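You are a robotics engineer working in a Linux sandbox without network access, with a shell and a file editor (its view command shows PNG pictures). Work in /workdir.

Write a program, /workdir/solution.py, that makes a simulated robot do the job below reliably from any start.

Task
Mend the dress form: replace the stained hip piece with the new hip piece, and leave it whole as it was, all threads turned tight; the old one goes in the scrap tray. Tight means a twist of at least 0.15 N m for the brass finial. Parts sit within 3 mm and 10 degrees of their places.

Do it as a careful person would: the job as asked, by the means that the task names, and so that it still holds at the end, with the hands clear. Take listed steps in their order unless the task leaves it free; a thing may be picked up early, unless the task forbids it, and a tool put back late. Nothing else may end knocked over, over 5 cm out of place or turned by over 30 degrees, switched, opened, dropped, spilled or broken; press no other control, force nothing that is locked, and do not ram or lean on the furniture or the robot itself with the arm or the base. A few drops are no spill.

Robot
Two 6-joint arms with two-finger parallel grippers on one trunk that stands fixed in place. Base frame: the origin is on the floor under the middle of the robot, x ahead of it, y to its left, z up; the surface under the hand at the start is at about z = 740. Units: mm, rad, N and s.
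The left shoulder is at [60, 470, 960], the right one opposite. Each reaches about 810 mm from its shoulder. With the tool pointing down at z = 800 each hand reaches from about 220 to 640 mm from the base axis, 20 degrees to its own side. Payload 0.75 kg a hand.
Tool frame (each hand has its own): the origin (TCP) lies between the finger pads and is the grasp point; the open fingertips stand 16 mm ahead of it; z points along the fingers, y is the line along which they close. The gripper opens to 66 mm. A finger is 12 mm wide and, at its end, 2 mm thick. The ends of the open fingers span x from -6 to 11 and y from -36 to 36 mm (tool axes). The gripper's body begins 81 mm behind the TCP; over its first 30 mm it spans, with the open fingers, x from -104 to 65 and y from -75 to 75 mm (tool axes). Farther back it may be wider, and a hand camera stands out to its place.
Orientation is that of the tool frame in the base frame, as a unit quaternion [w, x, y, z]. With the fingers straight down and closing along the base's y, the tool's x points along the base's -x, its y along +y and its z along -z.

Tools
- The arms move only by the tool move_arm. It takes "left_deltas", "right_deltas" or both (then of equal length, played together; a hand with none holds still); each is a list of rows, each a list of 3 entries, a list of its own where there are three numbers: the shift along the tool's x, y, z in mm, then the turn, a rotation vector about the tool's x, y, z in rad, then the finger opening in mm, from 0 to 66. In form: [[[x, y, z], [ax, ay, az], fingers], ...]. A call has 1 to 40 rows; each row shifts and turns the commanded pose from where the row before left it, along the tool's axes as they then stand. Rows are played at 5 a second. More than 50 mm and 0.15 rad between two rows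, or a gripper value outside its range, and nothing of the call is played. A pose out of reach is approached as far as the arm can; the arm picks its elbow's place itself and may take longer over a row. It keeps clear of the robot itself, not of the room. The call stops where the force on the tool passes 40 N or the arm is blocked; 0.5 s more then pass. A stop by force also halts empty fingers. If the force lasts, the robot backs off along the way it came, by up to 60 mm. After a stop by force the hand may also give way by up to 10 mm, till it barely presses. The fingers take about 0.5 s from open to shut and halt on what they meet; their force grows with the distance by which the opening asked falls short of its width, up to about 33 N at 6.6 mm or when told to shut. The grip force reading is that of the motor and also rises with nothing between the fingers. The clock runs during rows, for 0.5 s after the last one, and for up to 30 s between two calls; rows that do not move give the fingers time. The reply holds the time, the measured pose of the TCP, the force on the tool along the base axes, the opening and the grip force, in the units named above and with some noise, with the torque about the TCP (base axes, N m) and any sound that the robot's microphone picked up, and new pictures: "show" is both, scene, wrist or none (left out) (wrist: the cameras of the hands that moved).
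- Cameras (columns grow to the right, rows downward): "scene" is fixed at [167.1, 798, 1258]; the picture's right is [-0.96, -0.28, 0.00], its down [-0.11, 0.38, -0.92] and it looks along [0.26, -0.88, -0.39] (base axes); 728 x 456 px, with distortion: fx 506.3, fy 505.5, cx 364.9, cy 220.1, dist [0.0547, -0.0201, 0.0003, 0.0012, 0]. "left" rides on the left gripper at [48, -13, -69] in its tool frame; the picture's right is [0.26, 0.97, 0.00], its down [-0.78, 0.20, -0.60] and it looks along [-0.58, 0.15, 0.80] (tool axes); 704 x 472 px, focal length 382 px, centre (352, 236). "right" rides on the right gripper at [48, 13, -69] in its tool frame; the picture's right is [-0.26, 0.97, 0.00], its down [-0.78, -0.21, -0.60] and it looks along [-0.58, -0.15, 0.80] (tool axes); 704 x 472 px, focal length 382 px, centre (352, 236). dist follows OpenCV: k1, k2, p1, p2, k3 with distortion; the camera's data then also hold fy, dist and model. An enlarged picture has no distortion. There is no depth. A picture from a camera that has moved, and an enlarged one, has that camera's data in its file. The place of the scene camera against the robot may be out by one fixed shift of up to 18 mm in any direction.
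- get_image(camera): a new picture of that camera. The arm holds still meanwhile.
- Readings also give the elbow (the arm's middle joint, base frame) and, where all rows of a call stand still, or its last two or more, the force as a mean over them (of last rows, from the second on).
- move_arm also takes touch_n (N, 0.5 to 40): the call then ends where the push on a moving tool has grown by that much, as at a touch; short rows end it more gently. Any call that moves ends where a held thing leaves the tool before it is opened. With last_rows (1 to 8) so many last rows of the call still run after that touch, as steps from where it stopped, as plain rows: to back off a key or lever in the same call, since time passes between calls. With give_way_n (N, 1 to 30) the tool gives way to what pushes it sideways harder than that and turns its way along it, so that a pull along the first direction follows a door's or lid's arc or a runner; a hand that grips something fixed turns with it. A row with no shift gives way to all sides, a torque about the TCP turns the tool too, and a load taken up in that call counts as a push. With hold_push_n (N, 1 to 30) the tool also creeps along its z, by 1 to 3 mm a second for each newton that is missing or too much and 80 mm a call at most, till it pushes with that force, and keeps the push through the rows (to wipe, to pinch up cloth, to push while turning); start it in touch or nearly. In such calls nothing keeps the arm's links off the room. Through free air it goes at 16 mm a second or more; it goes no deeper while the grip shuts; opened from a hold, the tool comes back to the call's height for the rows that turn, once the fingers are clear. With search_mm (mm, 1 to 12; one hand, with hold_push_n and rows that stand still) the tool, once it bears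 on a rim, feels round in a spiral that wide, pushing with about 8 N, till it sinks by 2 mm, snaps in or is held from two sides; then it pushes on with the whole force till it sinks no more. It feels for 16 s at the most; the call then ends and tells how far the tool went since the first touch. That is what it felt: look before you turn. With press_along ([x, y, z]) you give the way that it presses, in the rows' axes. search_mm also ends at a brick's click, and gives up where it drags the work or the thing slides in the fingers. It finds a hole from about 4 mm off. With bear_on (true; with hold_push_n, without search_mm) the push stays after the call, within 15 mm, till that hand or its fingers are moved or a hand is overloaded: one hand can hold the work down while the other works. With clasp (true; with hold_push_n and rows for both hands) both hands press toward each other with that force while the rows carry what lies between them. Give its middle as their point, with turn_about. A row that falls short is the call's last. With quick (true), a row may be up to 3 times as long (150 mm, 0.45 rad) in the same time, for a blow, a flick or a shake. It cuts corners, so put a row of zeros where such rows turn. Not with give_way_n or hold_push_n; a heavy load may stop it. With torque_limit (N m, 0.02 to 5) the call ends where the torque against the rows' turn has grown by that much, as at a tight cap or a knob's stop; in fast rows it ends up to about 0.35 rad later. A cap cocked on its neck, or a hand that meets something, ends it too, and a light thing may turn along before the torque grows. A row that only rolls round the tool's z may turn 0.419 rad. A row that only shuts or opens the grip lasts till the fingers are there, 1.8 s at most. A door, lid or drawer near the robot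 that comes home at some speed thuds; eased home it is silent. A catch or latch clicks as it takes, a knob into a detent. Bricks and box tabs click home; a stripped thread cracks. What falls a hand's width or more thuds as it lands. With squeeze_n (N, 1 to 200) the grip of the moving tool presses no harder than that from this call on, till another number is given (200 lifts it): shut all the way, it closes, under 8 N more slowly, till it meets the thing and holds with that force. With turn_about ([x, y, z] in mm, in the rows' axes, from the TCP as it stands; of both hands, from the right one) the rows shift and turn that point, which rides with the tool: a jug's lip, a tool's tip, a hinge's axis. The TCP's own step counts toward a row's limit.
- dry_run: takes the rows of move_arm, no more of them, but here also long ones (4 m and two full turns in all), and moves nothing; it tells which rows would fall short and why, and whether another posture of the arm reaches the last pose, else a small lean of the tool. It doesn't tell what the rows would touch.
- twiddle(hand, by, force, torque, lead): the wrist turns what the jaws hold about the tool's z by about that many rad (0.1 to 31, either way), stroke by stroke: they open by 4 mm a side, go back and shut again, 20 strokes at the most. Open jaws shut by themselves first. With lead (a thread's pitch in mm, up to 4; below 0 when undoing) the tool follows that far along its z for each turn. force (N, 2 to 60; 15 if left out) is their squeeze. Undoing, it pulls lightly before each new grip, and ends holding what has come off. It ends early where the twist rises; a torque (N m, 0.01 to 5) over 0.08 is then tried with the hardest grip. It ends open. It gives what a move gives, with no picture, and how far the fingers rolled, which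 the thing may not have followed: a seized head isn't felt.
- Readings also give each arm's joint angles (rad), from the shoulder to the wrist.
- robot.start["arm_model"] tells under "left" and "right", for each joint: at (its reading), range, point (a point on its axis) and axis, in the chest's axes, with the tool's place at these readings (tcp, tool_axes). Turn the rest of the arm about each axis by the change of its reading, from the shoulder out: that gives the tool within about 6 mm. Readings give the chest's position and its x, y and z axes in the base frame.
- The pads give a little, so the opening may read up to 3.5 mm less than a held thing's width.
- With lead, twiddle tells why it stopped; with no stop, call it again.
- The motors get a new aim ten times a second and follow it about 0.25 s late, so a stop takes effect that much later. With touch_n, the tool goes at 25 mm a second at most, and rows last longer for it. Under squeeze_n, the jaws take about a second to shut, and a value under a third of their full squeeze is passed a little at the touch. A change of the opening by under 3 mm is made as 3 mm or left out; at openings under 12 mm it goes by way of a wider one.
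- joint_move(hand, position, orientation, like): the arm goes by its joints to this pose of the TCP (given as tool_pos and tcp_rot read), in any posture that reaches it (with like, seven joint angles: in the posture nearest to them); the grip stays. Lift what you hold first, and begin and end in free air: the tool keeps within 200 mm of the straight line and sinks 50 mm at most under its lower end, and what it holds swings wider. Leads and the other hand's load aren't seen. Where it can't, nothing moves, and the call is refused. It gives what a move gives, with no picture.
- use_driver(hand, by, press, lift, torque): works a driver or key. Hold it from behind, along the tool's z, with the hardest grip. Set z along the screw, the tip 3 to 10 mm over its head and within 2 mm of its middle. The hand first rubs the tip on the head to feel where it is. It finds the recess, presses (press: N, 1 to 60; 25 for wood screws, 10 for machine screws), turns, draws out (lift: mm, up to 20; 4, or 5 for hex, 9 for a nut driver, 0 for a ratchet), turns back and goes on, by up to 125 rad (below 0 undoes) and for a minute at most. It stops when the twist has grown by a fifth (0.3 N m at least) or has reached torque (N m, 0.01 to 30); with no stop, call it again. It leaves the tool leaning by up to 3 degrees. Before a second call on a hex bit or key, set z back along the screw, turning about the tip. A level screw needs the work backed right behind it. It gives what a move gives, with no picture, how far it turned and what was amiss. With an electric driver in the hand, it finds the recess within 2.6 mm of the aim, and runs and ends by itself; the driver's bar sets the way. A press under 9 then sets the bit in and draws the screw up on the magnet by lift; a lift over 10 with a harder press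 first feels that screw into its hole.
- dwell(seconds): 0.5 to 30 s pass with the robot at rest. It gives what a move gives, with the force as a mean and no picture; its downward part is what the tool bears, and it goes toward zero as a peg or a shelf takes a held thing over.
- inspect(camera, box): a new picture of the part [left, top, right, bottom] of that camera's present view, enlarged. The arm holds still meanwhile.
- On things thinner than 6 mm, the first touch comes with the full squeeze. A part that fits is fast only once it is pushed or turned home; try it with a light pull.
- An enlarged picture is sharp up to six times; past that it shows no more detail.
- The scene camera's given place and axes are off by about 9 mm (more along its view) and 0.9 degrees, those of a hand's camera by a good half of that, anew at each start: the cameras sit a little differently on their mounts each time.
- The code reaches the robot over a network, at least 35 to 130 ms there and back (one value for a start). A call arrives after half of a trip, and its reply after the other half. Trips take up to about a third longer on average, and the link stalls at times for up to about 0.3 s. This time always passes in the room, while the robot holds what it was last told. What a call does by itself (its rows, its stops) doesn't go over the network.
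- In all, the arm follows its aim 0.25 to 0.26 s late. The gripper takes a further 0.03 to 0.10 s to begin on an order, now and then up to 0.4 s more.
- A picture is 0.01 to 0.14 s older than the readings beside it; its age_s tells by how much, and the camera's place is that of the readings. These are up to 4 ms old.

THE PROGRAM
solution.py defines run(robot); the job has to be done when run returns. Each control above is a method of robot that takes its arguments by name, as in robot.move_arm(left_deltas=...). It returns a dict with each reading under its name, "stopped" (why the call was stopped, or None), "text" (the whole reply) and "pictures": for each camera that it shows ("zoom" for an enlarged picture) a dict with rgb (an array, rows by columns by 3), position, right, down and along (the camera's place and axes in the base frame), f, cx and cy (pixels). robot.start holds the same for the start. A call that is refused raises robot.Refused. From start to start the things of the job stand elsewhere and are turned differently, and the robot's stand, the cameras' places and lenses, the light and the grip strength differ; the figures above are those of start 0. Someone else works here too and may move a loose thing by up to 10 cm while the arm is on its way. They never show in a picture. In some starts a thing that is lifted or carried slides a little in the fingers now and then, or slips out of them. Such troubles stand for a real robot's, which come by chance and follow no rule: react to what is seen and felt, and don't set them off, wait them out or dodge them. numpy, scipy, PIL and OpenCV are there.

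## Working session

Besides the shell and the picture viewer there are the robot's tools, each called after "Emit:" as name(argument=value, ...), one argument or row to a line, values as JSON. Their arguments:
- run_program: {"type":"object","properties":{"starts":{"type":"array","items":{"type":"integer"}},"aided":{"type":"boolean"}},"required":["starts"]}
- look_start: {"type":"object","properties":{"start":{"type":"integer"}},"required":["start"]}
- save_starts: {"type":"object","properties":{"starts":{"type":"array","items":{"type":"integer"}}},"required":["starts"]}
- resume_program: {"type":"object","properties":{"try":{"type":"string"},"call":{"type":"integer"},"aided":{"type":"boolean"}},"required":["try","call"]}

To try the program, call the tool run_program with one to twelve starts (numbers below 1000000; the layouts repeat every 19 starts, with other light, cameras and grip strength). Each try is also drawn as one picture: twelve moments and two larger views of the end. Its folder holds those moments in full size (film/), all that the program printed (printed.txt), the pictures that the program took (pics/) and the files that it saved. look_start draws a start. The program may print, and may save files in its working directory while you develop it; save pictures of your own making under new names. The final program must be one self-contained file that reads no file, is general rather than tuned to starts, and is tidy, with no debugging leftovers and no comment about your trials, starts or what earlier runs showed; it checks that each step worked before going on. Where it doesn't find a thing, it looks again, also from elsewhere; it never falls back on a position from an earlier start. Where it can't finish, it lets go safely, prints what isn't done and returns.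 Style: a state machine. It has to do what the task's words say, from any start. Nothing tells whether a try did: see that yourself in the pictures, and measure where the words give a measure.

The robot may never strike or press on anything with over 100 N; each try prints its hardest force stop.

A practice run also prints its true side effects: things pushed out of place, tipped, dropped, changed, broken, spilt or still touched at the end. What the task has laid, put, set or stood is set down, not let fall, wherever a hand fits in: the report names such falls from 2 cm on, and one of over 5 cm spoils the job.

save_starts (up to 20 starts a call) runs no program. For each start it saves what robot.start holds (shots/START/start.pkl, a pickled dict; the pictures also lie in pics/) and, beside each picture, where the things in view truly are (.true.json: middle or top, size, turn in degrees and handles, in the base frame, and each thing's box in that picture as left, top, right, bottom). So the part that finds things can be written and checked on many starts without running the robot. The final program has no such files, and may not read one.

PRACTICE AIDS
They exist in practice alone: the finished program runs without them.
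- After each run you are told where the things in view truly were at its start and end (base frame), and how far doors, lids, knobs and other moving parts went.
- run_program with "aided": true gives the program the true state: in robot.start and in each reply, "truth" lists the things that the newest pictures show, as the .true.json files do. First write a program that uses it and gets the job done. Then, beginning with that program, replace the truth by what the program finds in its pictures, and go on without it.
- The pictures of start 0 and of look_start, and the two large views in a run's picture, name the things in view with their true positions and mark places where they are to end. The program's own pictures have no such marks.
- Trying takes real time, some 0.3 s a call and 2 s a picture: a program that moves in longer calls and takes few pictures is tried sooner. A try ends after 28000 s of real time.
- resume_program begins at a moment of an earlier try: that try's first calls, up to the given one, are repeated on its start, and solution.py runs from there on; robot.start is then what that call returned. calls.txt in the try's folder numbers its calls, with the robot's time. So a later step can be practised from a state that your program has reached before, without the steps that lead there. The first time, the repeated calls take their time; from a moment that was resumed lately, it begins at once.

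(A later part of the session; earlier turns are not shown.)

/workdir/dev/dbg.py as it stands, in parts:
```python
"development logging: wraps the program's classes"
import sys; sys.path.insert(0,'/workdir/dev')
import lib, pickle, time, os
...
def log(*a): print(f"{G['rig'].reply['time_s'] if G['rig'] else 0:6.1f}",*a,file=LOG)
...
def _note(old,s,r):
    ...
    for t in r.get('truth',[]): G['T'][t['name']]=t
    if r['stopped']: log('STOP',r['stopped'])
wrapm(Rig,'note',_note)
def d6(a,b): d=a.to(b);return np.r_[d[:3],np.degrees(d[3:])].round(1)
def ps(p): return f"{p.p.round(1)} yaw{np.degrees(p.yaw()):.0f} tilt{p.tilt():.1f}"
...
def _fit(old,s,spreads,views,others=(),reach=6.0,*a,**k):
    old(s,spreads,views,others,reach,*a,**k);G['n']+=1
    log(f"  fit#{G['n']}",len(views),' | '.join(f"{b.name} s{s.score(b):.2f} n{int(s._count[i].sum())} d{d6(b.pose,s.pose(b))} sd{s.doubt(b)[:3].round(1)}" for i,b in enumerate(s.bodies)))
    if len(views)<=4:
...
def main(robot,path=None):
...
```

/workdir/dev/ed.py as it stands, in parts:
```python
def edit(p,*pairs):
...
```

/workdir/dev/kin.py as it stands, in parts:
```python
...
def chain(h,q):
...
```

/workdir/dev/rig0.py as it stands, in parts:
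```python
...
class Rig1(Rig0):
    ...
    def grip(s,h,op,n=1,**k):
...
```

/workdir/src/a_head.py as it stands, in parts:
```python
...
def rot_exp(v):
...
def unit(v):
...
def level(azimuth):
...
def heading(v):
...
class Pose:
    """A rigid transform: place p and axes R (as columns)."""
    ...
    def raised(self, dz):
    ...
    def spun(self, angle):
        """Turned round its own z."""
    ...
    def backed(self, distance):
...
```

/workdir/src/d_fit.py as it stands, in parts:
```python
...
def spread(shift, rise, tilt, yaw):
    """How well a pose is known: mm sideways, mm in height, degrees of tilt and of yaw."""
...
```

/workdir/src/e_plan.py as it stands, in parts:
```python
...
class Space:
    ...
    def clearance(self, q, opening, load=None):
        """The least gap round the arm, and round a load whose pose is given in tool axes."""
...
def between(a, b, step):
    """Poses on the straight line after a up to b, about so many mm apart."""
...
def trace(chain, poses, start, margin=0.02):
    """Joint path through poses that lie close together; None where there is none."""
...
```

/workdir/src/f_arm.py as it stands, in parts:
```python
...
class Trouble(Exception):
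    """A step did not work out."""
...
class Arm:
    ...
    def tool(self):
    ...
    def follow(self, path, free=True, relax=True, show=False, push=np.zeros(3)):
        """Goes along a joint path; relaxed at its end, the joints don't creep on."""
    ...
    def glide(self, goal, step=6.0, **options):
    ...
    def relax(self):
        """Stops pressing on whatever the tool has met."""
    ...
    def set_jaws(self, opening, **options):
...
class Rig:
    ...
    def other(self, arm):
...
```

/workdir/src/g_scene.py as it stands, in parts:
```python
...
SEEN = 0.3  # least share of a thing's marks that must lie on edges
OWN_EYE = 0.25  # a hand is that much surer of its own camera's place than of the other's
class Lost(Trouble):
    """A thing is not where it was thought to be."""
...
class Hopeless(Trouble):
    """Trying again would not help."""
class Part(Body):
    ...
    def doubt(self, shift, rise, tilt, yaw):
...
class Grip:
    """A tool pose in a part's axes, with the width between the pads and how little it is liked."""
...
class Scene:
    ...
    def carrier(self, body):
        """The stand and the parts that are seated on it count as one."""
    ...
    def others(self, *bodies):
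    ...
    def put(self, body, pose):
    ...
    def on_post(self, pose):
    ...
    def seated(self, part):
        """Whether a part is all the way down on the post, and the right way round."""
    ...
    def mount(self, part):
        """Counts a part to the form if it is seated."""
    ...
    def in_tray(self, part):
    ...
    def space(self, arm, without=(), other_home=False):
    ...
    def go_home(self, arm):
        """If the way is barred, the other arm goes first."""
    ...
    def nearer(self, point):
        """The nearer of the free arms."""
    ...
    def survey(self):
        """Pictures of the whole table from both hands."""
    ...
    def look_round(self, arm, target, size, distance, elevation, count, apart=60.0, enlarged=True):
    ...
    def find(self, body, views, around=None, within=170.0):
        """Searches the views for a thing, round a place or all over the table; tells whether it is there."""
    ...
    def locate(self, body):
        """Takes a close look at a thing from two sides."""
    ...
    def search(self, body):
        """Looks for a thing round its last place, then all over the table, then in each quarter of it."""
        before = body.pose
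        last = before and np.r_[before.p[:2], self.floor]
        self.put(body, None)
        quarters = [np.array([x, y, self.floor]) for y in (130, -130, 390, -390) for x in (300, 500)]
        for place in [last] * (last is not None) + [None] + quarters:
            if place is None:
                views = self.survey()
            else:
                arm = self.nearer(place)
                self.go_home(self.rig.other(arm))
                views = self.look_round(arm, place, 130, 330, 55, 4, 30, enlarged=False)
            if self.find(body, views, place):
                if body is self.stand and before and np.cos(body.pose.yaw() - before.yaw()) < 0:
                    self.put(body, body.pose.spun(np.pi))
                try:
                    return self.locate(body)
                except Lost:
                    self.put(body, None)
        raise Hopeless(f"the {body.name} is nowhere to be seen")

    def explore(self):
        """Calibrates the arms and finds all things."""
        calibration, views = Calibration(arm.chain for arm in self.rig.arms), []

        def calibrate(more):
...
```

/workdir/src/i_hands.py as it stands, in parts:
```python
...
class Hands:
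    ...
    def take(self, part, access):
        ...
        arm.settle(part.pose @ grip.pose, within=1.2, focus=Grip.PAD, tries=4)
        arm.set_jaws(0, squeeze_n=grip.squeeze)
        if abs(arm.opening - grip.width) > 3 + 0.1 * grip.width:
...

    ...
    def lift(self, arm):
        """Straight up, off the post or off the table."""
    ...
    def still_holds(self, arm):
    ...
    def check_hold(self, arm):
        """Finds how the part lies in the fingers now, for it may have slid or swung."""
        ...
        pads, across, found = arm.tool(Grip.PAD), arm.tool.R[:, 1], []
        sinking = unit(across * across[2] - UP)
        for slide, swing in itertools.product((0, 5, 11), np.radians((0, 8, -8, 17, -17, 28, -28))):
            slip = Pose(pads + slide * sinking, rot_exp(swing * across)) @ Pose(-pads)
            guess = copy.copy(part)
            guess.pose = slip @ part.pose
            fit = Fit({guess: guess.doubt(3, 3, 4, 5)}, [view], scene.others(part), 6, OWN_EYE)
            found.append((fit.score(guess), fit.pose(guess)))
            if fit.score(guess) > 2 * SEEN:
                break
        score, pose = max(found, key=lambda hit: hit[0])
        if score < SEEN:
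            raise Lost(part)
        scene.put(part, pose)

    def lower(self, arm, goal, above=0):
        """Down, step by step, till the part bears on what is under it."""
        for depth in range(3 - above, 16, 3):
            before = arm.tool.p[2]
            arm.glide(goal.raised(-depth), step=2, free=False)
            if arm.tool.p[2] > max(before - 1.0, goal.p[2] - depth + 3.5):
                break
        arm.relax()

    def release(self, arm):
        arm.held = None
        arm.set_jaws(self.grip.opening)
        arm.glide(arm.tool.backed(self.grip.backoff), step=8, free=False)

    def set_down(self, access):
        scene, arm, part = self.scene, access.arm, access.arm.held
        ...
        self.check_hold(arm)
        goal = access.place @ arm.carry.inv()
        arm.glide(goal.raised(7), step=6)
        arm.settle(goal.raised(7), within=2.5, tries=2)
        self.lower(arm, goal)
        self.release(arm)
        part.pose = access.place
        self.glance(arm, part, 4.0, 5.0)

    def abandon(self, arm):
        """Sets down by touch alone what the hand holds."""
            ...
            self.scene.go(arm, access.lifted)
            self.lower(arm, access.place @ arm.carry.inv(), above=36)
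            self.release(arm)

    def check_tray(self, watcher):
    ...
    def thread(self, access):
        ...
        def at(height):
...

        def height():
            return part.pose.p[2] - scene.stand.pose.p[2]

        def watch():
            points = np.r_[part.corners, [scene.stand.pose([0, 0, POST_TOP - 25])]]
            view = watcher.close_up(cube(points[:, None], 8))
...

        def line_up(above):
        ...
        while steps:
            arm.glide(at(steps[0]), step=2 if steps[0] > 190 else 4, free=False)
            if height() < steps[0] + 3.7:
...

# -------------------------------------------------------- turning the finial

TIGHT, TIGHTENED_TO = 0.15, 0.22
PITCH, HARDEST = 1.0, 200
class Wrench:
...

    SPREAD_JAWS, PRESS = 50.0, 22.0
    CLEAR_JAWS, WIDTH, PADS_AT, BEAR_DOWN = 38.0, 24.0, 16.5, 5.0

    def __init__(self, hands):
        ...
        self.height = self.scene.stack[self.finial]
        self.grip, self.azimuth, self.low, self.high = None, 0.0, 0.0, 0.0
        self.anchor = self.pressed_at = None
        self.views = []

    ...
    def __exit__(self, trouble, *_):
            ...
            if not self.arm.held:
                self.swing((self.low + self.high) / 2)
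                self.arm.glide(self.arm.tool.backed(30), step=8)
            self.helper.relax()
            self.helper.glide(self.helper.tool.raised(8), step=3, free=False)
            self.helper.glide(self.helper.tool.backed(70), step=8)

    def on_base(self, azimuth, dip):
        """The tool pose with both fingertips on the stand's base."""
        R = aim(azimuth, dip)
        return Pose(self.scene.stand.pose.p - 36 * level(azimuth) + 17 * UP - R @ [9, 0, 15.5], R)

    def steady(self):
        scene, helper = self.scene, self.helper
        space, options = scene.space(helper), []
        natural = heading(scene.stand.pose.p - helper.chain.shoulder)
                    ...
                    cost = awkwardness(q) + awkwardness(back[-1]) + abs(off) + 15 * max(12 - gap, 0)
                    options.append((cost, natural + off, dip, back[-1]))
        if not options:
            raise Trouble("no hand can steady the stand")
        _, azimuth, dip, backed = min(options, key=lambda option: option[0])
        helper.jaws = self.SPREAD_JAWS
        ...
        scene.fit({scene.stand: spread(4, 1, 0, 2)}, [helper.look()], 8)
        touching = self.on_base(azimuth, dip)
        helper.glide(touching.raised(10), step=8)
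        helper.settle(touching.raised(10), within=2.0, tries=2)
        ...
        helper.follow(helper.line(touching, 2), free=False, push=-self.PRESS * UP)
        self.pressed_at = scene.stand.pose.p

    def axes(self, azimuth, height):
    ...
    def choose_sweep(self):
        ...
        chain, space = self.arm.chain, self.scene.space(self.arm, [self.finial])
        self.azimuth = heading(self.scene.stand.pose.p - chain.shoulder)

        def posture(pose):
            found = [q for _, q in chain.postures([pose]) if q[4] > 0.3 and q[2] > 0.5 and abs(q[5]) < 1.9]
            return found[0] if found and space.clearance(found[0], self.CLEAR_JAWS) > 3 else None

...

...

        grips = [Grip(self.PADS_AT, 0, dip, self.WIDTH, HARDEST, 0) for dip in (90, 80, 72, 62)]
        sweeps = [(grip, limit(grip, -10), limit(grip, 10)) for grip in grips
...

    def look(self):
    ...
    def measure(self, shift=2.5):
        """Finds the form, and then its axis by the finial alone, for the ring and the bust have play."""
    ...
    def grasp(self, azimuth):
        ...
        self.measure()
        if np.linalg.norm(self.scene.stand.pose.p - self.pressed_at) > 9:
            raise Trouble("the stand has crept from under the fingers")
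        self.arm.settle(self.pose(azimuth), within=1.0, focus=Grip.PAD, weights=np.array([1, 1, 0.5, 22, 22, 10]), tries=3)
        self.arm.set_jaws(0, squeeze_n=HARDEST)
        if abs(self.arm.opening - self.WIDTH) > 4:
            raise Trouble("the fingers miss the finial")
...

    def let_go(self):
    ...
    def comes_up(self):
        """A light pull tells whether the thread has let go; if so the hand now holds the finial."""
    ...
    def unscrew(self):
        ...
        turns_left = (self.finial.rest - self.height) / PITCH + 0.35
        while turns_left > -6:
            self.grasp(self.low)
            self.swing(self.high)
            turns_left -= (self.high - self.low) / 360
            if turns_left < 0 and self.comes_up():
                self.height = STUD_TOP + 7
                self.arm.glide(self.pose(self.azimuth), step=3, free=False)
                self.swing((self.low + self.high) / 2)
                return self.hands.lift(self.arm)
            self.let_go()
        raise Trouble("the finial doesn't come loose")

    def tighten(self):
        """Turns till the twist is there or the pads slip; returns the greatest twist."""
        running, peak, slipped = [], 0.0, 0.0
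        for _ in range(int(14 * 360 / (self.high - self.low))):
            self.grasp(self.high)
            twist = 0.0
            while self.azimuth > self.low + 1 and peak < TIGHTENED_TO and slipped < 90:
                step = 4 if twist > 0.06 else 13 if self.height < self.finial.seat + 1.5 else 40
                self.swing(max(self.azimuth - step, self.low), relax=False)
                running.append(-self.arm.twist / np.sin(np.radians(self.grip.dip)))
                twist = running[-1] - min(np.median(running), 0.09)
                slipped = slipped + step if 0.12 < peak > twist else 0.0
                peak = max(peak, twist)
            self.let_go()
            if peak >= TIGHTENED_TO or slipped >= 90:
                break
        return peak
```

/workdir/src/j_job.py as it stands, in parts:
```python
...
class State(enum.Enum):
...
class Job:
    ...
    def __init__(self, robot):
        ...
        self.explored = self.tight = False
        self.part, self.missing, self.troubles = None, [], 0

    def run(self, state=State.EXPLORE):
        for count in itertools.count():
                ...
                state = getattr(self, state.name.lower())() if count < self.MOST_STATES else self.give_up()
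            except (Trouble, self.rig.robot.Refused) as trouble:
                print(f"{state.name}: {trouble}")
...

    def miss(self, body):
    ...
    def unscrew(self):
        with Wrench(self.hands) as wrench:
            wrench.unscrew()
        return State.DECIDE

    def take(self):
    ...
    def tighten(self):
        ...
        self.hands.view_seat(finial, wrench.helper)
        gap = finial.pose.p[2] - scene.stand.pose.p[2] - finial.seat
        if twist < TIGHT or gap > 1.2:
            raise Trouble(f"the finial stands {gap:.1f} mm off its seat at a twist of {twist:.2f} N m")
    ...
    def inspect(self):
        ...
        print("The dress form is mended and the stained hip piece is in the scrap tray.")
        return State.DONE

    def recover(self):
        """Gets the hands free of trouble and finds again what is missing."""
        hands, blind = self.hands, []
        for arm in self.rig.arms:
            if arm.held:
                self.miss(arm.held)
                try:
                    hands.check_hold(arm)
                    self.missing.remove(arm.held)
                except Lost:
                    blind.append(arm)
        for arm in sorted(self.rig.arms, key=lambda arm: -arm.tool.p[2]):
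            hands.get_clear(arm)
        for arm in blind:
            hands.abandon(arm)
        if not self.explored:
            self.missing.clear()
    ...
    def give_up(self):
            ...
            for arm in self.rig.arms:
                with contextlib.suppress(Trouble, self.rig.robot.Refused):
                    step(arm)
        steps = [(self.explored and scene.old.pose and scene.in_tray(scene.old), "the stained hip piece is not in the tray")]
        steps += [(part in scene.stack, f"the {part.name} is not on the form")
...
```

```bash
cd /workdir && cat > /tmp/e1.py <<'EOF'
import sys; sys.path.insert(0,'/workdir/dev')
from ed import edit
edit('src/i_hands.py',
("squeeze_n=grip.squeeze","squeeze_n=Grip.SQUEEZE"),
(("        sinking = unit(across","    def release(self, arm):"),
'''        sinking = unit(across * across[2] - UP)
        for slide, swing in itertools.product((0, 5, -5, 11), np.radians((0, 8, -8, 17, -17, 28, -28))):
            slip = Pose(pads + slide * sinking, rot_exp(swing * across)) @ Pose(-pads)
            guess = copy.copy(part)
            guess.pose = slip @ part.pose
            fit = Fit({guess: guess.doubt(3, 3, 4, 5)}, [view], scene.others(part), 6, OWN_EYE)
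            found.append((fit.score(guess) - (0.08 if found else 0.0), fit.pose(guess)))
            if found[-1][0] > SEEN + 0.2:
                break
        score, pose = max(found, key=lambda hit: hit[0])
        if score < SEEN:
            raise Lost(part)
        scene.put(part, pose)

    def sink(self, arm, goal, step=2):
        """Down to a pose, pushing lightly if the tool lags; tells whether it got there."""
        for lead in (0, 3, 6):
            arm.glide(goal.raised(-lead), step=step, free=False)
            gap = arm.tool.p[2] - goal.p[2]
            if gap < 1.5 or gap + lead > 8:
                break
        return gap < 1.5

    def lower(self, arm, goal):
        """Down till the part bears on what is under it."""
        self.sink(arm, goal.raised(-1.5))
        arm.relax()

'''),
('''        arm.glide(arm.tool.backed(self.grip.backoff), step=8, free=False)
''','''        self.draw_back(arm, self.grip.backoff)

    def draw_back(self, arm, distance):
        """Back along the fingers, as much of the distance as the arm can."""
        paths = (trace(arm.chain, between(arm.tool, arm.tool.backed(share * distance), 8), arm.q, 0.0)
                 for share in (1.0, 0.75, 0.5, 0.3, 0.15))
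        with contextlib.suppress(OutOfReach):
            arm.follow(next(filter(None, paths), [arm.q]), free=False)
'''),
('''            self.lower(arm, access.place @ arm.carry.inv(), above=36)
            self.release(arm)
''','''            goal = access.place @ arm.carry.inv()
            for above in range(40, -20, -4):
                if not self.sink(arm, goal.raised(above)):
                    break
            arm.relax()
            self.release(arm)
'''),
('''        def height():
            return part.pose.p[2] - scene.stand.pose.p[2]

''',''),
('''[scene.stand.pose([0, 0, POST_TOP - 25])]]''','''[part.pose.p - 35 * UP]]'''),
(("            arm.glide(at(steps[0]), step=2 if","# ------------------------------------------------------- x" if 0 else "\n\n# -------------------------------------------------------- turning the finial"),
'''            if self.sink(arm, at(steps[0]), step=2 if steps[0] > 190 else 4):
                steps.pop(0)
                continue
            misses += 1
            if misses > 5:
                raise Trouble(f"the {part.name} doesn't go on the post")
            arm.glide(at(scene.height(part) + 6), step=2, free=False)
            watch()
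            line_up(scene.height(part))
        if scene.height(part) > part.rest + 8:
            arm.glide(at(part.rest + 4), step=4, free=False)
        self.lower(arm, at(part.rest))
        if scene.height(part) > part.rest + 2.5:
            self.view_seat(part, watcher)
        if scene.height(part) > part.rest + 2.5:
            raise Trouble(f"the {part.name} sticks on the post")
        self.release(arm)
        self.view_seat(part, watcher)

    def view_seat(self, part, arm):
        """Finds from the side how a part sits on what is under it."""
        scene = self.scene
        try:
            views = scene.look_round(arm, part.middle - 10 * UP, part.shape.radius + 20, 190, 12, 1)
            scene.stack.pop(part, None)
            scene.fit({part: part.doubt(1.5, 3, 2, 4), scene.stand: spread(2, 1, 0, 2)}, views, 6)
        finally:
            if self.rig.other(arm).held is not part:
                scene.mount(part)

    def find_on_post(self, part):
        """Tells whether a part is down on the post."""
        scene = self.scene
        arm = scene.nearer(scene.stand.pose.p)
        turn = np.pi * (np.cos(part.pose.yaw() - scene.stand.pose.yaw()) < 0)
        scene.go_home(self.rig.other(arm))
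        for height in dict.fromkeys((scene.stack.get(part, part.rest), part.rest, part.seat)):
            part.pose = scene.stand.pose.raised(height).spun(turn)
            with contextlib.suppress(Lost):
                self.view_seat(part, arm)
                return True
            scene.stack.pop(part, None)
        return False

    def seek(self, body):
        """Finds a lost thing again. A part that was over the post may have slid down it."""
        scene = self.scene
        if scene.carrier(body) is scene.stand:
            scene.search(scene.stand)
            body = max(scene.stack, key=scene.stack.get, default=None)
        if body and not (isinstance(body, Part) and scene.on_post(body.pose) and self.find_on_post(body)):
            scene.search(body)

    def get_clear(self, arm):
        """After trouble: lifts what is still held, unless it is seated; else opens and draws back."""
        scene, part = self.scene, arm.held
        if part and self.still_holds(arm) and not scene.seated(part):
            if scene.space(arm).clearance(arm.q, arm.opening, arm.load) < 12:
                self.lift(arm)
            return
        arm.held = None
        if part:
            scene.mount(part)
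        if arm.jaws == 0:
            arm.relax()
            arm.set_jaws(min(arm.opening + 22, OPEN) if arm.opening > 12 else 45)
        if scene.space(arm).clearance(arm.q, arm.opening) < 20:
            self.draw_back(arm, 60)
'''),
("SPREAD_JAWS, PRESS = 50.0, 22.0","SPREAD_JAWS, PRESS = 30.0, 22.0"),
('''        self.grip, self.azimuth, self.low, self.high = None, 0.0, 0.0, 0.0
        self.anchor = self.pressed_at = None
''','''        self.azimuth = self.low = self.high = self.natural = heading(self.scene.stand.pose.p - self.arm.chain.shoulder)
        self.grip = self.anchor = self.stance = self.pressed_at = None
'''),
('''                self.swing((self.low + self.high) / 2)
                self.arm.glide(self.arm.tool.backed(30), step=8)
            self.helper.relax()
            self.helper.glide(self.helper.tool.raised(8), step=3, free=False)
            self.helper.glide(self.helper.tool.backed(70), step=8)
''','''                self.swing(self.natural)
                self.hands.draw_back(self.arm, 30)
            self.ease_off(70)
'''),
("- 36 * level(azimuth)","- 43 * level(azimuth)"),
('''    def steady(self):
''','''    def steady(self):
        """Picks the side from which the helping hand comes, and puts it on the base."""
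'''),
("options.append((cost, natural + off, dip, back[-1]))","options.append((cost, (natural + off, dip), back[-1]))"),
("_, azimuth, dip, backed = min(","_, self.stance, backed = min("),
('''        touching = self.on_base(azimuth, dip)
''','''        self.press()

    def press(self):
        helper, touching = self.helper, self.on_base(*self.stance)
'''),
('''        self.pressed_at = scene.stand.pose.p
''','''        self.pressed_at = self.scene.stand.pose.p

    def ease_off(self, distance):
        self.helper.relax()
        self.helper.glide(self.helper.tool.raised(4), step=2, free=False)
        self.hands.draw_back(self.helper, distance)
'''),
('''        self.azimuth = heading(self.scene.stand.pose.p - chain.shoulder)

        def posture''','''
        def posture'''),
("self.WIDTH, HARDEST, 0)","self.WIDTH)"),
('''        if np.linalg.norm(self.scene.stand.pose.p - self.pressed_at) > 9:
            raise Trouble("the stand has crept from under the fingers")
''','''        if np.linalg.norm((self.scene.stand.pose.p - self.pressed_at)[:2]) > 6:
            self.ease_off(16)
            self.press()
            self.look()
            self.measure()
'''),
(("        while turns_left > -6:",None),
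'''        while turns_left > -6:
            self.grasp(self.low)
            if turns_left < (self.natural - self.low) / 360:
                self.swing(self.natural)
                if self.comes_up():
                    self.hands.lift(self.arm)
                    return
            self.swing(self.high)
            self.let_go()
            turns_left -= (self.high - self.low) / 360
        raise Trouble("the finial doesn't come loose")

    def tighten(self):
        """Turns till the twist is there or the pads keep slipping; returns the twist beyond the wrist's own friction."""
        readings, twist, firm = [], 0.0, 0
        for _ in range(int(14 * 360 / (self.high - self.low))):
            self.grasp(self.high)
            recent = [0.0] * 4
            while self.azimuth > self.low + 1 and twist < TIGHTENED_TO and firm < 30:
                self.swing(max(self.azimuth - (5 if max(recent[-3:]) > 0.09 else 25), self.low), relax=False)
                readings.append(-self.arm.twist / np.sin(np.radians(self.grip.dip)))
                recent.append(readings[-1] - np.clip(np.median(readings), 0.0, 0.07))
                twist = max(twist, np.percentile(recent[-9:], 75))
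                firm += min(recent[-2:]) > 0.11
            self.let_go()
            if twist >= TIGHTENED_TO or firm >= 30:
                break
        return twist
'''),
)
edit('src/g_scene.py',
(("        before = body.pose\n        last","    def explore(self):"),
'''        before = body.pose
        places = [np.r_[before.p[:2], self.floor]] if before else []
        places += [None] + [np.array([x, y, self.floor]) for y in (130, -130, 390, -390) for x in (300, 500)]
        try:
            for place in places:
                self.put(body, None)
                if self.find(body, self.views_of(place), place):
                    if body is self.stand and before and np.cos(body.pose.yaw() - before.yaw()) < 0:
                        self.put(body, body.pose.spun(np.pi))
                    with contextlib.suppress(Lost):
                        return self.locate(body)
            raise Hopeless(f"the {body.name} is nowhere to be seen")
        finally:
            self.put(body, body.pose or before)

    def views_of(self, place):
        """Pictures of the table round a place or, with none given, of all of it."""
        if place is None:
            return self.survey()
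        arm = self.nearer(place)
        self.go_home(self.rig.other(arm))
        return self.look_round(arm, place, 130, 330, 55, 4, 30, enlarged=False)

'''))
edit('src/j_job.py',
("except (Trouble, self.rig.robot.Refused) as trouble:","except self.mishaps as trouble:"),
("        self.part, self.missing, self.troubles = None, [], 0\n","        self.part, self.missing, self.troubles = None, [], 0\n        self.mishaps = (Trouble, robot.Refused, ValueError)\n"),
('''            wrench.unscrew()
        return State.DECIDE''','''            wrench.unscrew()
        self.hands.check_hold(wrench.arm)
        return State.PUT'''),
("        gap = finial.pose.p[2] - scene.stand.pose.p[2] - finial.seat\n","        gap = scene.height(finial) - finial.seat\n"),
(("        hands, blind = self.hands, []","        if not self.explored:"),
'''        hands, blind = self.hands, []
        for arm in self.rig.arms:
            if arm.held:
                self.miss(arm.held)
                try:
                    hands.check_hold(arm)
                except Lost:
                    blind.append(arm)
        for arm in sorted(self.rig.arms, key=lambda arm: -arm.tool.p[2]):
            hands.get_clear(arm)
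        for arm in blind:
            hands.abandon(arm)
        self.missing = [body for body in self.missing if all(arm.held is not body for arm in self.rig.arms)]
'''),
("contextlib.suppress(Trouble, self.rig.robot.Refused)","contextlib.suppress(*self.mishaps)"),
(("        steps = [(self.explored and","        return State.DONE\n\n\ndef run"),
'''        steps = [(self.explored and scene.in_tray(scene.old), "the stained hip piece is not in the tray")]
        steps += [(part in scene.stack, f"the {part.name} is not on the form")
                  for part in (scene.new, scene.bust, scene.ring, scene.finial)]
        steps += [(self.tight, "the finial has not been tightened")]
        steps += [(False, f"the {body.name} was not found again") for body in self.missing]
        print("Not done:", "; ".join(words for done, words in steps if not done) or "the last check failed")
'''))
edit('dev/dbg.py',(" sd{s.doubt(b)[:3].round(1)}",""),
("    if r['stopped']: log('STOP',r['stopped'])\n","    if r['stopped']: log('STOP',r['stopped'])\n    if any('out of reach' in k for k in r): log('SHORT',[(k,r[k]) for k in r if 'out of reach' in k])\n"))
EOF
python3 /tmp/e1.py && cat > solution.py <<'EOF'
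import sys; sys.path.insert(0,'/workdir/dev')
from dbg import *
def run(robot):
    Job.PATIENCE=6
    main(robot)
EOF
cd dev && python3 -c "import lib; print('ok')" && cat t_plan.py r.py | head -70; cat ../src/e_plan.py
```

```text
ok
"plans the whole job offline on true poses"
from dv import *
class Rob:
    Refused=ValueError
    def __init__(s,k): s.start=pickle.load(open(f'/workdir/shots/{k}/start.pkl','rb'))
def mk(s):
    D=pickle.load(open(f'/workdir/dev/cal_{s}.pkl','rb'));T=D['truth']
    J=Job(Rob(s));sc=J.scene
    for a,v in zip(J.rig.arms,D['views']): a.chain.faults=v.chain.faults;a.q=mirrored(a,HOME)
    def P(n): t=T[n];return Pose(t['centre'][:2]+[t['foot_top_z'][0]],rot_z(np.radians(t['yaw'])))
    sc.put(sc.stand,P('dress form stand'));sc.tray.pose=P('scrap tray');sc.board.pose=P('spare part board')
    fn=f'/workdir/dev/found_{s}.pkl'
    if not os.path.exists(fn):
        for v in D['views']: v._tones={}
        sc.find(sc.leaflet,D['views']);sc.find(sc.new,D['views'],sc.board.pose.p,135);pickle.dump((sc.leaflet.pose,sc.new.pose),open(fn,'wb'))
    sc.leaflet.pose,sc.new.pose=pickle.load(open(fn,'rb'))
    fn=f'/workdir/dev/top_{s}.pkl'
    if not os.path.exists(fn):
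        for v in D['views']: v._tones={}
        sc.find_table(D['views']);pickle.dump(sc.table_top,open(fn,'wb'))
    sc.table_top=pickle.load(open(fn,'rb'))
    return J
def one(s):
    J=mk(s);sc=J.scene;o=f'{s} {np.int32(sc.table_top).ravel()}';t0=time.time()
    w=Wrench(J.hands);w.choose_sweep();sc.stack.pop(sc.finial);o+=f' turn {w.arm.hand[0]} dip{w.grip.dip} {w.high-w.low:.0f}'
    for k in range(11):
        st=J.decide()
        if st is not State.TAKE: break
        t=time.time();part=J.part;a=Reach(sc,part).way_to_take()
        sc.stack.pop(part,None)
        g1=a.cost
        a.arm.q=a.q;a.arm.hold(part);a.arm.q=a.lifted
        b=Reach(sc,part).way_to_put(a.arm,a.grip);a.arm.held=None;part.pose=b.place;a.arm.q=mirrored(a.arm,HOME)
        g2=b.cost
        if sc.on_post(b.place): sc.mount(part)
        dip=np.degrees(np.arcsin(-a.grip.pose.R[2,2]))
        o+=f" |{part.name[:3]} {a.arm.hand[0]}{dip:.0f} {g1:.0f}>{g2:.0f} {'P' if sc.on_post(b.place) else 'T' if sc.in_tray(part) else np.int32(b.place.p[:2])}"+(f' {time.time()-t:.0f}s' if time.time()-t>4 else '')
    return o+f' {st.name} {time.time()-t0:.0f}s'
import sys,os
os.environ['OMP_NUM_THREADS']=os.environ['OPENBLAS_NUM_THREADS']='1'
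sys.path.insert(0,'/workdir/dev')
import importlib
from multiprocessing import Pool
m=importlib.import_module(sys.argv[1])
import lib; sys.modules['lib']=lib
S=[int(a) for a in sys.argv[2:]] or range(19)
def f(s):
    try: return m.one(s)
    except Exception:
        import traceback; return f'{s} '+traceback.format_exc()[-700:]
if __name__=='__main__':
    with Pool(2) as p:
        for r in p.imap(f,S): print(r,flush=True)


# ------------------------------------------------------- clearance and paths

BENCH = box((-400, 175), (-900, 900), (0, 835))
LINK_RADIUS, PEDESTAL_RADIUS = 42.0, 85.0
JOINT_LEVERS = np.array([450.0, 450.0, 400.0, 130.0, 220.0, 110.0])


def padded(points, pad):
    return np.c_[points, np.full(len(points), pad)]


def pedestal_and_upper_arm(chain, q):
    return np.r_[padded(np.linspace(chain.shoulder - 110 * UP, chain.shoulder - 30 * UP, 3), PEDESTAL_RADIUS),
                 padded(np.linspace(chain.shoulder, chain.links(q)[0], 10), LINK_RADIUS)]


def arm_points(chain, q, opening):
    """An arm as an obstacle."""
    elbow, wrist, _, _ = chain.links(q + chain.faults[:6])
    return np.r_[pedestal_and_upper_arm(chain, q + chain.faults[:6]), padded(np.linspace(elbow, wrist, 12), LINK_RADIUS),
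                 padded(chain.true_pose(q)(thinned(hand_shape(round(opening), True).skin, 18.0)), 10.0)]


class Space:
    """What an arm has to keep clear of: the table, the robot's bench and points that are padded to balls."""

    FAR, MARGIN, ALTITUDE = 60.0, 25.0, 105.0  # on its way the hand stays that high, over any loose part
    HOUSING_MARGIN = 4.0
    FINGER_LEEWAY = 5.0  # the fingertips may come that much nearer to the table

    def __init__(self, chain, floor, balls):
        self.chain, self.floor = chain, floor
        self.points, self.pads = balls[:, :3], balls[:, 3]

    def clearance(self, q, opening, load=None):
        """The least gap round the arm, and round a load whose pose is given in tool axes."""
        tool, hand = self.chain.true_pose(q), hand_shape(round(opening), True)
        elbow, wrist, _, _ = self.chain.links(q + self.chain.faults[:6])
        own = pedestal_and_upper_arm(self.chain, q)
        points = tool.inv()(np.r_[self.points, own[:, :3]])
        near = np.linalg.norm(points - hand.middle, axis=1) < hand.radius + 2 * self.FAR
        points, pads = points[near], np.r_[self.pads, own[:, 3]][near]
        gaps = [self.FAR, BENCH.distance(np.linspace(elbow, wrist, 6)).min() - LINK_RADIUS,
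                (from_segment(self.points, elbow, wrist) - self.pads).min(initial=np.inf) - LINK_RADIUS]
        for k, solid in enumerate(hand.solids):
            margin, leeway = (0.0, self.FINGER_LEEWAY) if k < 2 else (self.HOUSING_MARGIN, 0.0)
            gaps += [self._above_ground(tool(solid.corners)) + leeway - margin,
                     (solid.distance(points) - pads).min(initial=np.inf) - margin]
        if load:
            near = np.linalg.norm(points - load.middle, axis=1) < load.shape.radius + 2 * self.FAR
            gaps += [self._above_ground((tool @ load.pose)(load.shape.corners)),
                     (load.distance(points[near]) - pads[near]).min(initial=np.inf)]
        return min(gaps)

    def _above_ground(self, corners):
        return min(corners[:, 2].min() - self.floor, BENCH.distance(corners).min())

    def blocks(self, eye, target):
        return (from_segment(self.points, eye, target) < self.pads + 4).any()

    def route(self, start, goal, opening, load=None):
        """Joint waypoints that lead freely from start to goal; None where none are found."""
        def room(q):
            tool = self.chain.true_pose(q)
            corners = [tool(hand_shape(round(opening), True).corners)] + ([tool(load.corners)] if load else [])
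            return np.array([self.clearance(q, opening, load), min(c[:, 2].min() for c in corners) - TABLE_Z])

        def free(q):
            near_ends = [gaps + np.array([0.12, 0.2]) * travel(q, end) for end, gaps in ends]
            return (room(q) >= np.min([(self.MARGIN, self.ALTITUDE), *near_ends], axis=0)).all()

        @functools.lru_cache(maxsize=None)
        def joined(i, j):
            steps = np.linspace(nodes[i], nodes[j], int(travel(nodes[i], nodes[j]) / 25) + 3)[1:-1]
            return all(free(q) for k in (2, 0, 3, 1) for q in steps[k::4])

        nodes = [start, goal]
        ends = [(end, room(end) - 2.0) for end in nodes]
        for more in self._detours(start, goal):
            nodes += [q for q in more if within_limits(q) and free(q)]
            costs = np.array([[travel(a, b) + 60 for b in nodes] for a in nodes])
            for _ in range(60):
                before = sparse.csgraph.dijkstra(costs, indices=1, return_predecessors=True)[1]
                if before[0] < 0:
                    break
                way = [0]
                while way[-1] != 1:
                    way.append(before[way[-1]])
                blocked = next((leg for leg in zip(way, way[1:]) if not joined(*sorted(leg))), None)
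                if blocked is None:
                    return [nodes[i] for i in way[1:]]
                costs[blocked] = costs[blocked[::-1]] = 0
        return None

    def _detours(self, start, goal):
        """Batches of waypoints, from the obvious to the random."""
        yield []
        chain, dice = self.chain, np.random.default_rng(0)
        ends = [(chain.true_pose(q), q) for q in (start, goal)]
        yield [chain.joints_for([pose.backed(back).raised(rise)], chain.bend(q))[0] for pose, q in ends
               for back, rise in ((0, 50), (50, 0), (0, 130), (70, 110), (0, 240), (90, 260))]
        for _ in range(3):
            yield [start + dice.random() * (goal - start) + dice.normal([0, -0.3, -0.1, 0, 0, 0], 0.35)
                   for _ in range(20)]


def travel(a, b):
    """About how far the hand goes between two sets of joint angles, in mm."""
    return np.linalg.norm((b - a) * JOINT_LEVERS)


def between(a, b, step):
    """Poses on the straight line after a up to b, about so many mm apart."""
    way = a.to(b)
    count = int(max(np.linalg.norm(way[:3]), 150 * np.linalg.norm(way[3:])) / step) + 1
    steps = np.outer(np.arange(1, count + 1) / count, way)
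    return [Pose(p, R) for p, R in zip(a.p + steps[:, :3], rot_exp(steps[:, 3:]) @ a.R)]


def trace(chain, poses, start, margin=0.02):
    """Joint path through poses that lie close together; None where there is none."""
    path = chain.joints_for(poses, chain.bend(start))
    smooth = (np.abs(np.diff([start, *path], axis=0)) < 0.8).all()
    return list(path) if smooth and within_limits(path, margin).all() else None


def eased(a, b, chain, pace=1.0):
    """Steps from a to b in joint space that start and end gently."""
    _, _, p, R = chain.links(np.linspace(a, b, 9))
    shift = np.linalg.norm(np.diff(p, axis=0), axis=1).max() / 40
    turn = np.linalg.norm(rot_log(R[1:] @ R[:-1].transpose(0, 2, 1)), axis=1).max() / 0.13
    count = int(max(8 * shift, 8 * turn, np.abs(b - a).max() / 0.25) / pace) + 1
    speeds = np.r_[0.5, np.ones(count - 1), 0.45, 0.15] if count > 1 else np.array([0.75, 0.25])
    return list(a + np.outer(np.cumsum(speeds) / speeds.sum(), b - a))
```

```bash
cd /workdir && cp -r src snap/src_6
```

```text
(no output)
```

Emit:
run_program(
  starts=[2,3,4,6,7,8,12,17],
  aided=true,
)

```text
start 2: the program ran to its end; ended at 1232 s after 623 calls; force stops 0; side effects: none; picture: runs/033_start2/film.png
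truly, at the start (base frame, mm): dress form stand middle [367.0, 1.0, 851.0], turned -23.0 degrees; new hip piece middle [450.0, 221.0, 783.0], turned 129.0 degrees; bust piece middle [366.0, -1.0, 894.0], turned -23.0 degrees; oak neck ring middle [367.0, 1.0, 943.0], turned -23.0 degrees; brass finial middle [367.0, 1.0, 964.0], turned -23.0 degrees; stained hip piece middle [367.0, 1.0, 819.0], turned -23.0 degrees; form scrap top [430.0, -207.0, 744.0], turned -90.0 degrees; spare part board middle [395.0, 268.0, 746.0], turned -121.0 degrees; scrap tray middle [430.0, -207.0, 757.0], turned -90.0 degrees
truly, at the end (base frame, mm): dress form stand middle [368.0, 0.0, 851.0], turned -23.0 degrees; new hip piece middle [368.0, 0.0, 819.0], turned 158.0 degrees; bust piece middle [367.0, -2.0, 894.0], turned -22.0 degrees; oak neck ring middle [367.0, -1.0, 943.0], turned -133.0 degrees; brass finial middle [368.0, 0.0, 964.0], turned -111.0 degrees; stained hip piece middle [418.0, -207.0, 775.0], turned -15.0 degrees; form scrap top [430.0, -207.0, 744.0], turned -90.0 degrees; spare part board middle [395.0, 268.0, 746.0], turned -121.0 degrees
The finial is tightened to 0.23 N m.
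The dress form is mended and the stained hip piece is in the scrap tray.

start 3: the program ran to its end; ended at 1221 s after 613 calls; force stops 0; side effects: none; picture: runs/033_start3/film.png
truly, at the start (base frame, mm): dress form stand middle [428.0, -58.0, 851.0], turned -35.0 degrees; new hip piece middle [502.0, 256.0, 783.0], turned -180.0 degrees; bust piece middle [427.0, -59.0, 894.0], turned -35.0 degrees; oak neck ring middle [428.0, -58.0, 943.0], turned -35.0 degrees; brass finial middle [428.0, -58.0, 964.0], turned -35.0 degrees; stained hip piece middle [428.0, -58.0, 819.0], turned -35.0 degrees; form scrap top [393.0, -287.0, 744.0], turned -125.0 degrees; scrap tray middle [393.0, -287.0, 757.0], turned -125.0 degrees; spare part board middle [443.0, 246.0, 746.0], turned -71.0 degrees
truly, at the end (base frame, mm): dress form stand middle [428.0, -58.0, 851.0], turned -34.0 degrees; new hip piece middle [428.0, -58.0, 819.0], turned 147.0 degrees; bust piece middle [427.0, -60.0, 894.0], turned -33.0 degrees; oak neck ring middle [427.0, -59.0, 943.0], turned -51.0 degrees; brass finial middle [428.0, -58.0, 964.0], turned 85.0 degrees; stained hip piece middle [383.0, -281.0, 775.0], turned -50.0 degrees; form scrap top [393.0, -287.0, 744.0], turned -125.0 degrees; scrap tray middle [393.0, -287.0, 757.0], turned -125.0 degrees
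The finial is tightened to 0.23 N m.
The dress form is mended and the stained hip piece is in the scrap tray.

start 4: the program ran to its end; ended at 1162 s after 551 calls; force stops 0; side effects: none; picture: runs/033_start4/film.png
truly, at the start (base frame, mm): dress form stand middle [379.0, 38.0, 851.0], turned -90.0 degrees; new hip piece middle [372.0, 314.0, 783.0], turned -94.0 degrees; bust piece middle [377.0, 38.0, 894.0], turned -90.0 degrees; oak neck ring middle [379.0, 38.0, 943.0], turned -90.0 degrees; brass finial middle [379.0, 38.0, 964.0], turned -90.0 degrees; stained hip piece middle [379.0, 38.0, 819.0], turned -90.0 degrees; form scrap top [418.0, -364.0, 744.0], turned -109.0 degrees; spare part board middle [392.0, 321.0, 746.0], turned -97.0 degrees
truly, at the end (base frame, mm): dress form stand middle [380.0, 40.0, 851.0], turned -90.0 degrees; new hip piece middle [380.0, 40.0, 819.0], turned -90.0 degrees; bust piece middle [379.0, 40.0, 894.0], turned -92.0 degrees; oak neck ring middle [382.0, 40.0, 943.0], turned -107.0 degrees; brass finial middle [380.0, 40.0, 964.0], turned 18.0 degrees; stained hip piece middle [426.0, -350.0, 775.0], turned 162.0 degrees; form scrap top [421.0, -364.0, 744.0], turned -109.0 degrees; scrap tray middle [421.0, -364.0, 757.0], turned -109.0 degrees; spare part board middle [392.0, 321.0, 746.0], turned -97.0 degrees
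The finial is tightened to 0.25 N m.
The dress form is mended and the stained hip piece is in the scrap tray.

start 6: the program ran to its end; ended at 1196 s after 570 calls; force stops 0; side effects: none; picture: runs/033_start6/film.png
truly, at the start (base frame, mm): dress form stand middle [292.0, 72.0, 851.0], turned -96.0 degrees; new hip piece middle [350.0, 273.0, 783.0], turned 51.0 degrees; bust piece middle [290.0, 72.0, 894.0], turned -96.0 degrees; oak neck ring middle [292.0, 72.0, 943.0], turned -96.0 degrees; brass finial middle [292.0, 72.0, 964.0], turned -96.0 degrees; stained hip piece middle [292.0, 72.0, 819.0], turned -96.0 degrees; form scrap top [414.0, -304.0, 744.0], turned -52.0 degrees; spare part board middle [384.0, 303.0, 746.0], turned -85.0 degrees
truly, at the end (base frame, mm): dress form stand middle [293.0, 73.0, 851.0], turned -96.0 degrees; new hip piece middle [292.0, 73.0, 819.0], turned 84.0 degrees; bust piece middle [291.0, 73.0, 894.0], turned -96.0 degrees; oak neck ring middle [293.0, 73.0, 943.0], turned -127.0 degrees; brass finial middle [293.0, 73.0, 964.0], turned -8.0 degrees; stained hip piece middle [404.0, -313.0, 775.0], turned 128.0 degrees; form scrap top [414.0, -304.0, 744.0], turned -52.0 degrees; spare part board middle [384.0, 303.0, 746.0], turned -85.0 degrees; scrap tray middle [414.0, -304.0, 757.0], turned -52.0 degrees
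The finial is tightened to 0.23 N m.
The dress form is mended and the stained hip piece is in the scrap tray.

start 7: the program ran to its end; ended at 1219 s after 578 calls; force stops 0; side effects: none; picture: runs/033_start7/film.png
truly, at the start (base frame, mm): dress form stand middle [406.0, -79.0, 851.0], turned -112.0 degrees; new hip piece middle [370.0, 302.0, 776.0], turned 155.0 degrees; bust piece middle [404.0, -79.0, 894.0], turned -112.0 degrees; oak neck ring middle [406.0, -79.0, 943.0], turned -112.0 degrees; brass finial middle [406.0, -79.0, 964.0], turned -112.0 degrees; stained hip piece middle [406.0, -79.0, 819.0], turned -112.0 degrees; form scrap top [372.0, -385.0, 744.0], turned -70.0 degrees; spare part board middle [333.0, 205.0, 746.0], turned -107.0 degrees; scrap tray middle [372.0, -385.0, 757.0], turned -70.0 degrees
truly, at the end (base frame, mm): dress form stand middle [407.0, -80.0, 851.0], turned -111.0 degrees; new hip piece middle [407.0, -80.0, 819.0], turned 68.0 degrees; bust piece middle [405.0, -78.0, 894.0], turned -112.0 degrees; oak neck ring middle [407.0, -79.0, 943.0], turned -113.0 degrees; brass finial middle [407.0, -80.0, 964.0], turned 18.0 degrees; stained hip piece middle [360.0, -391.0, 775.0], turned 110.0 degrees; scrap tray middle [373.0, -385.0, 757.0], turned -70.0 degrees
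The finial is tightened to 0.23 N m.
The dress form is mended and the stained hip piece is in the scrap tray.

start 8: the program ran to its end; ended at 1586 s after 769 calls; force stops 0; side effects: none; picture: runs/033_start8/film.png
truly, at the start (base frame, mm): dress form stand middle [477.0, 82.0, 851.0], turned -91.0 degrees; new hip piece middle [505.0, 249.0, 783.0], turned 137.0 degrees; bust piece middle [475.0, 82.0, 894.0], turned -91.0 degrees; oak neck ring middle [477.0, 82.0, 943.0], turned -91.0 degrees; brass finial middle [477.0, 82.0, 964.0], turned -91.0 degrees; stained hip piece middle [477.0, 82.0, 819.0], turned -91.0 degrees; form scrap top [411.0, -316.0, 744.0], turned -65.0 degrees
truly, at the end (base frame, mm): dress form stand middle [477.0, 81.0, 851.0], turned -92.0 degrees; new hip piece middle [477.0, 81.0, 819.0], turned 89.0 degrees; bust piece middle [475.0, 81.0, 894.0], turned -92.0 degrees; oak neck ring middle [478.0, 80.0, 943.0], turned -108.0 degrees; brass finial middle [477.0, 81.0, 964.0], turned -81.0 degrees; stained hip piece middle [416.0, -327.0, 775.0], turned -49.0 degrees; form scrap top [412.0, -316.0, 744.0], turned -65.0 degrees; scrap tray middle [412.0, -316.0, 757.0], turned -65.0 degrees; spare part board middle [448.0, 311.0, 746.0], turned -94.0 degrees
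TAKE: the right arm stopped in row 24 (right hand): the held thing left the tool; the commanded pose is now the measured one
TAKE: the left arm stopped in row 9 (left hand): the held thing left the tool; the commanded pose is now the measured one
The finial is tightened to 0.23 N m.
The dress form is mended and the stained hip piece is in the scrap tray.

start 12: the program ran to its end; ended at 1319 s after 610 calls; force stops 0; side effects: none; picture: runs/033_start12/film.png
truly, at the start (base frame, mm): dress form stand middle [294.0, 181.0, 851.0], turned -86.0 degrees; new hip piece middle [355.0, 376.0, 783.0], turned 111.0 degrees; bust piece middle [292.0, 181.0, 894.0], turned -86.0 degrees; oak neck ring middle [294.0, 181.0, 943.0], turned -86.0 degrees; brass finial middle [294.0, 181.0, 964.0], turned -86.0 degrees; stained hip piece middle [294.0, 181.0, 819.0], turned -86.0 degrees; form scrap top [310.0, -179.0, 744.0], turned -127.0 degrees; spare part board middle [373.0, 439.0, 746.0], turned -108.0 degrees
truly, at the end (base frame, mm): dress form stand middle [295.0, 182.0, 851.0], turned -86.0 degrees; new hip piece middle [295.0, 182.0, 819.0], turned 93.0 degrees; bust piece middle [293.0, 182.0, 894.0], turned -85.0 degrees; oak neck ring middle [296.0, 181.0, 943.0], turned 171.0 degrees; brass finial middle [295.0, 182.0, 964.0], turned -99.0 degrees; stained hip piece middle [301.0, -192.0, 775.0], turned -39.0 degrees; form scrap top [310.0, -179.0, 744.0], turned -127.0 degrees; spare part board middle [373.0, 439.0, 746.0], turned -108.0 degrees
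PUT: the scrap tray has moved
TAKE: the bust piece is not where it was
The finial is tightened to 0.24 N m.
The dress form is mended and the stained hip piece is in the scrap tray.

start 17: the program ran to its end; ended at 385 s after 73 calls; force stops 0; side effects: none; picture: runs/033_start17/film.png
truly, at the start (base frame, mm): dress form stand middle [453.0, -52.0, 851.0], turned -98.0 degrees; new hip piece middle [513.0, 203.0, 783.0], turned -14.0 degrees; bust piece middle [451.0, -52.0, 894.0], turned -98.0 degrees; oak neck ring middle [453.0, -52.0, 943.0], turned -98.0 degrees; brass finial middle [453.0, -52.0, 964.0], turned -98.0 degrees; stained hip piece middle [453.0, -52.0, 819.0], turned -98.0 degrees; form scrap top [398.0, -360.0, 744.0], turned -76.0 degrees; scrap tray middle [398.0, -360.0, 757.0], turned -76.0 degrees; spare part board middle [467.0, 247.0, 746.0], turned -88.0 degrees
truly, at the end (base frame, mm): dress form stand middle [453.0, -52.0, 851.0], turned -98.0 degrees; new hip piece middle [513.0, 203.0, 783.0], turned -14.0 degrees; bust piece middle [451.0, -52.0, 894.0], turned -98.0 degrees; oak neck ring middle [453.0, -52.0, 943.0], turned -98.0 degrees; brass finial middle [453.0, -52.0, 964.0], turned -98.0 degrees; stained hip piece middle [453.0, -52.0, 819.0], turned -98.0 degrees; form scrap top [398.0, -360.0, 744.0], turned -76.0 degrees; scrap tray middle [398.0, -360.0, 757.0], turned -76.0 degrees
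EXPLORE: the new hip piece is nowhere to be seen
Not done: the stained hip piece is not in the tray; the new hip piece is not on the form; the finial has not been tightened
```

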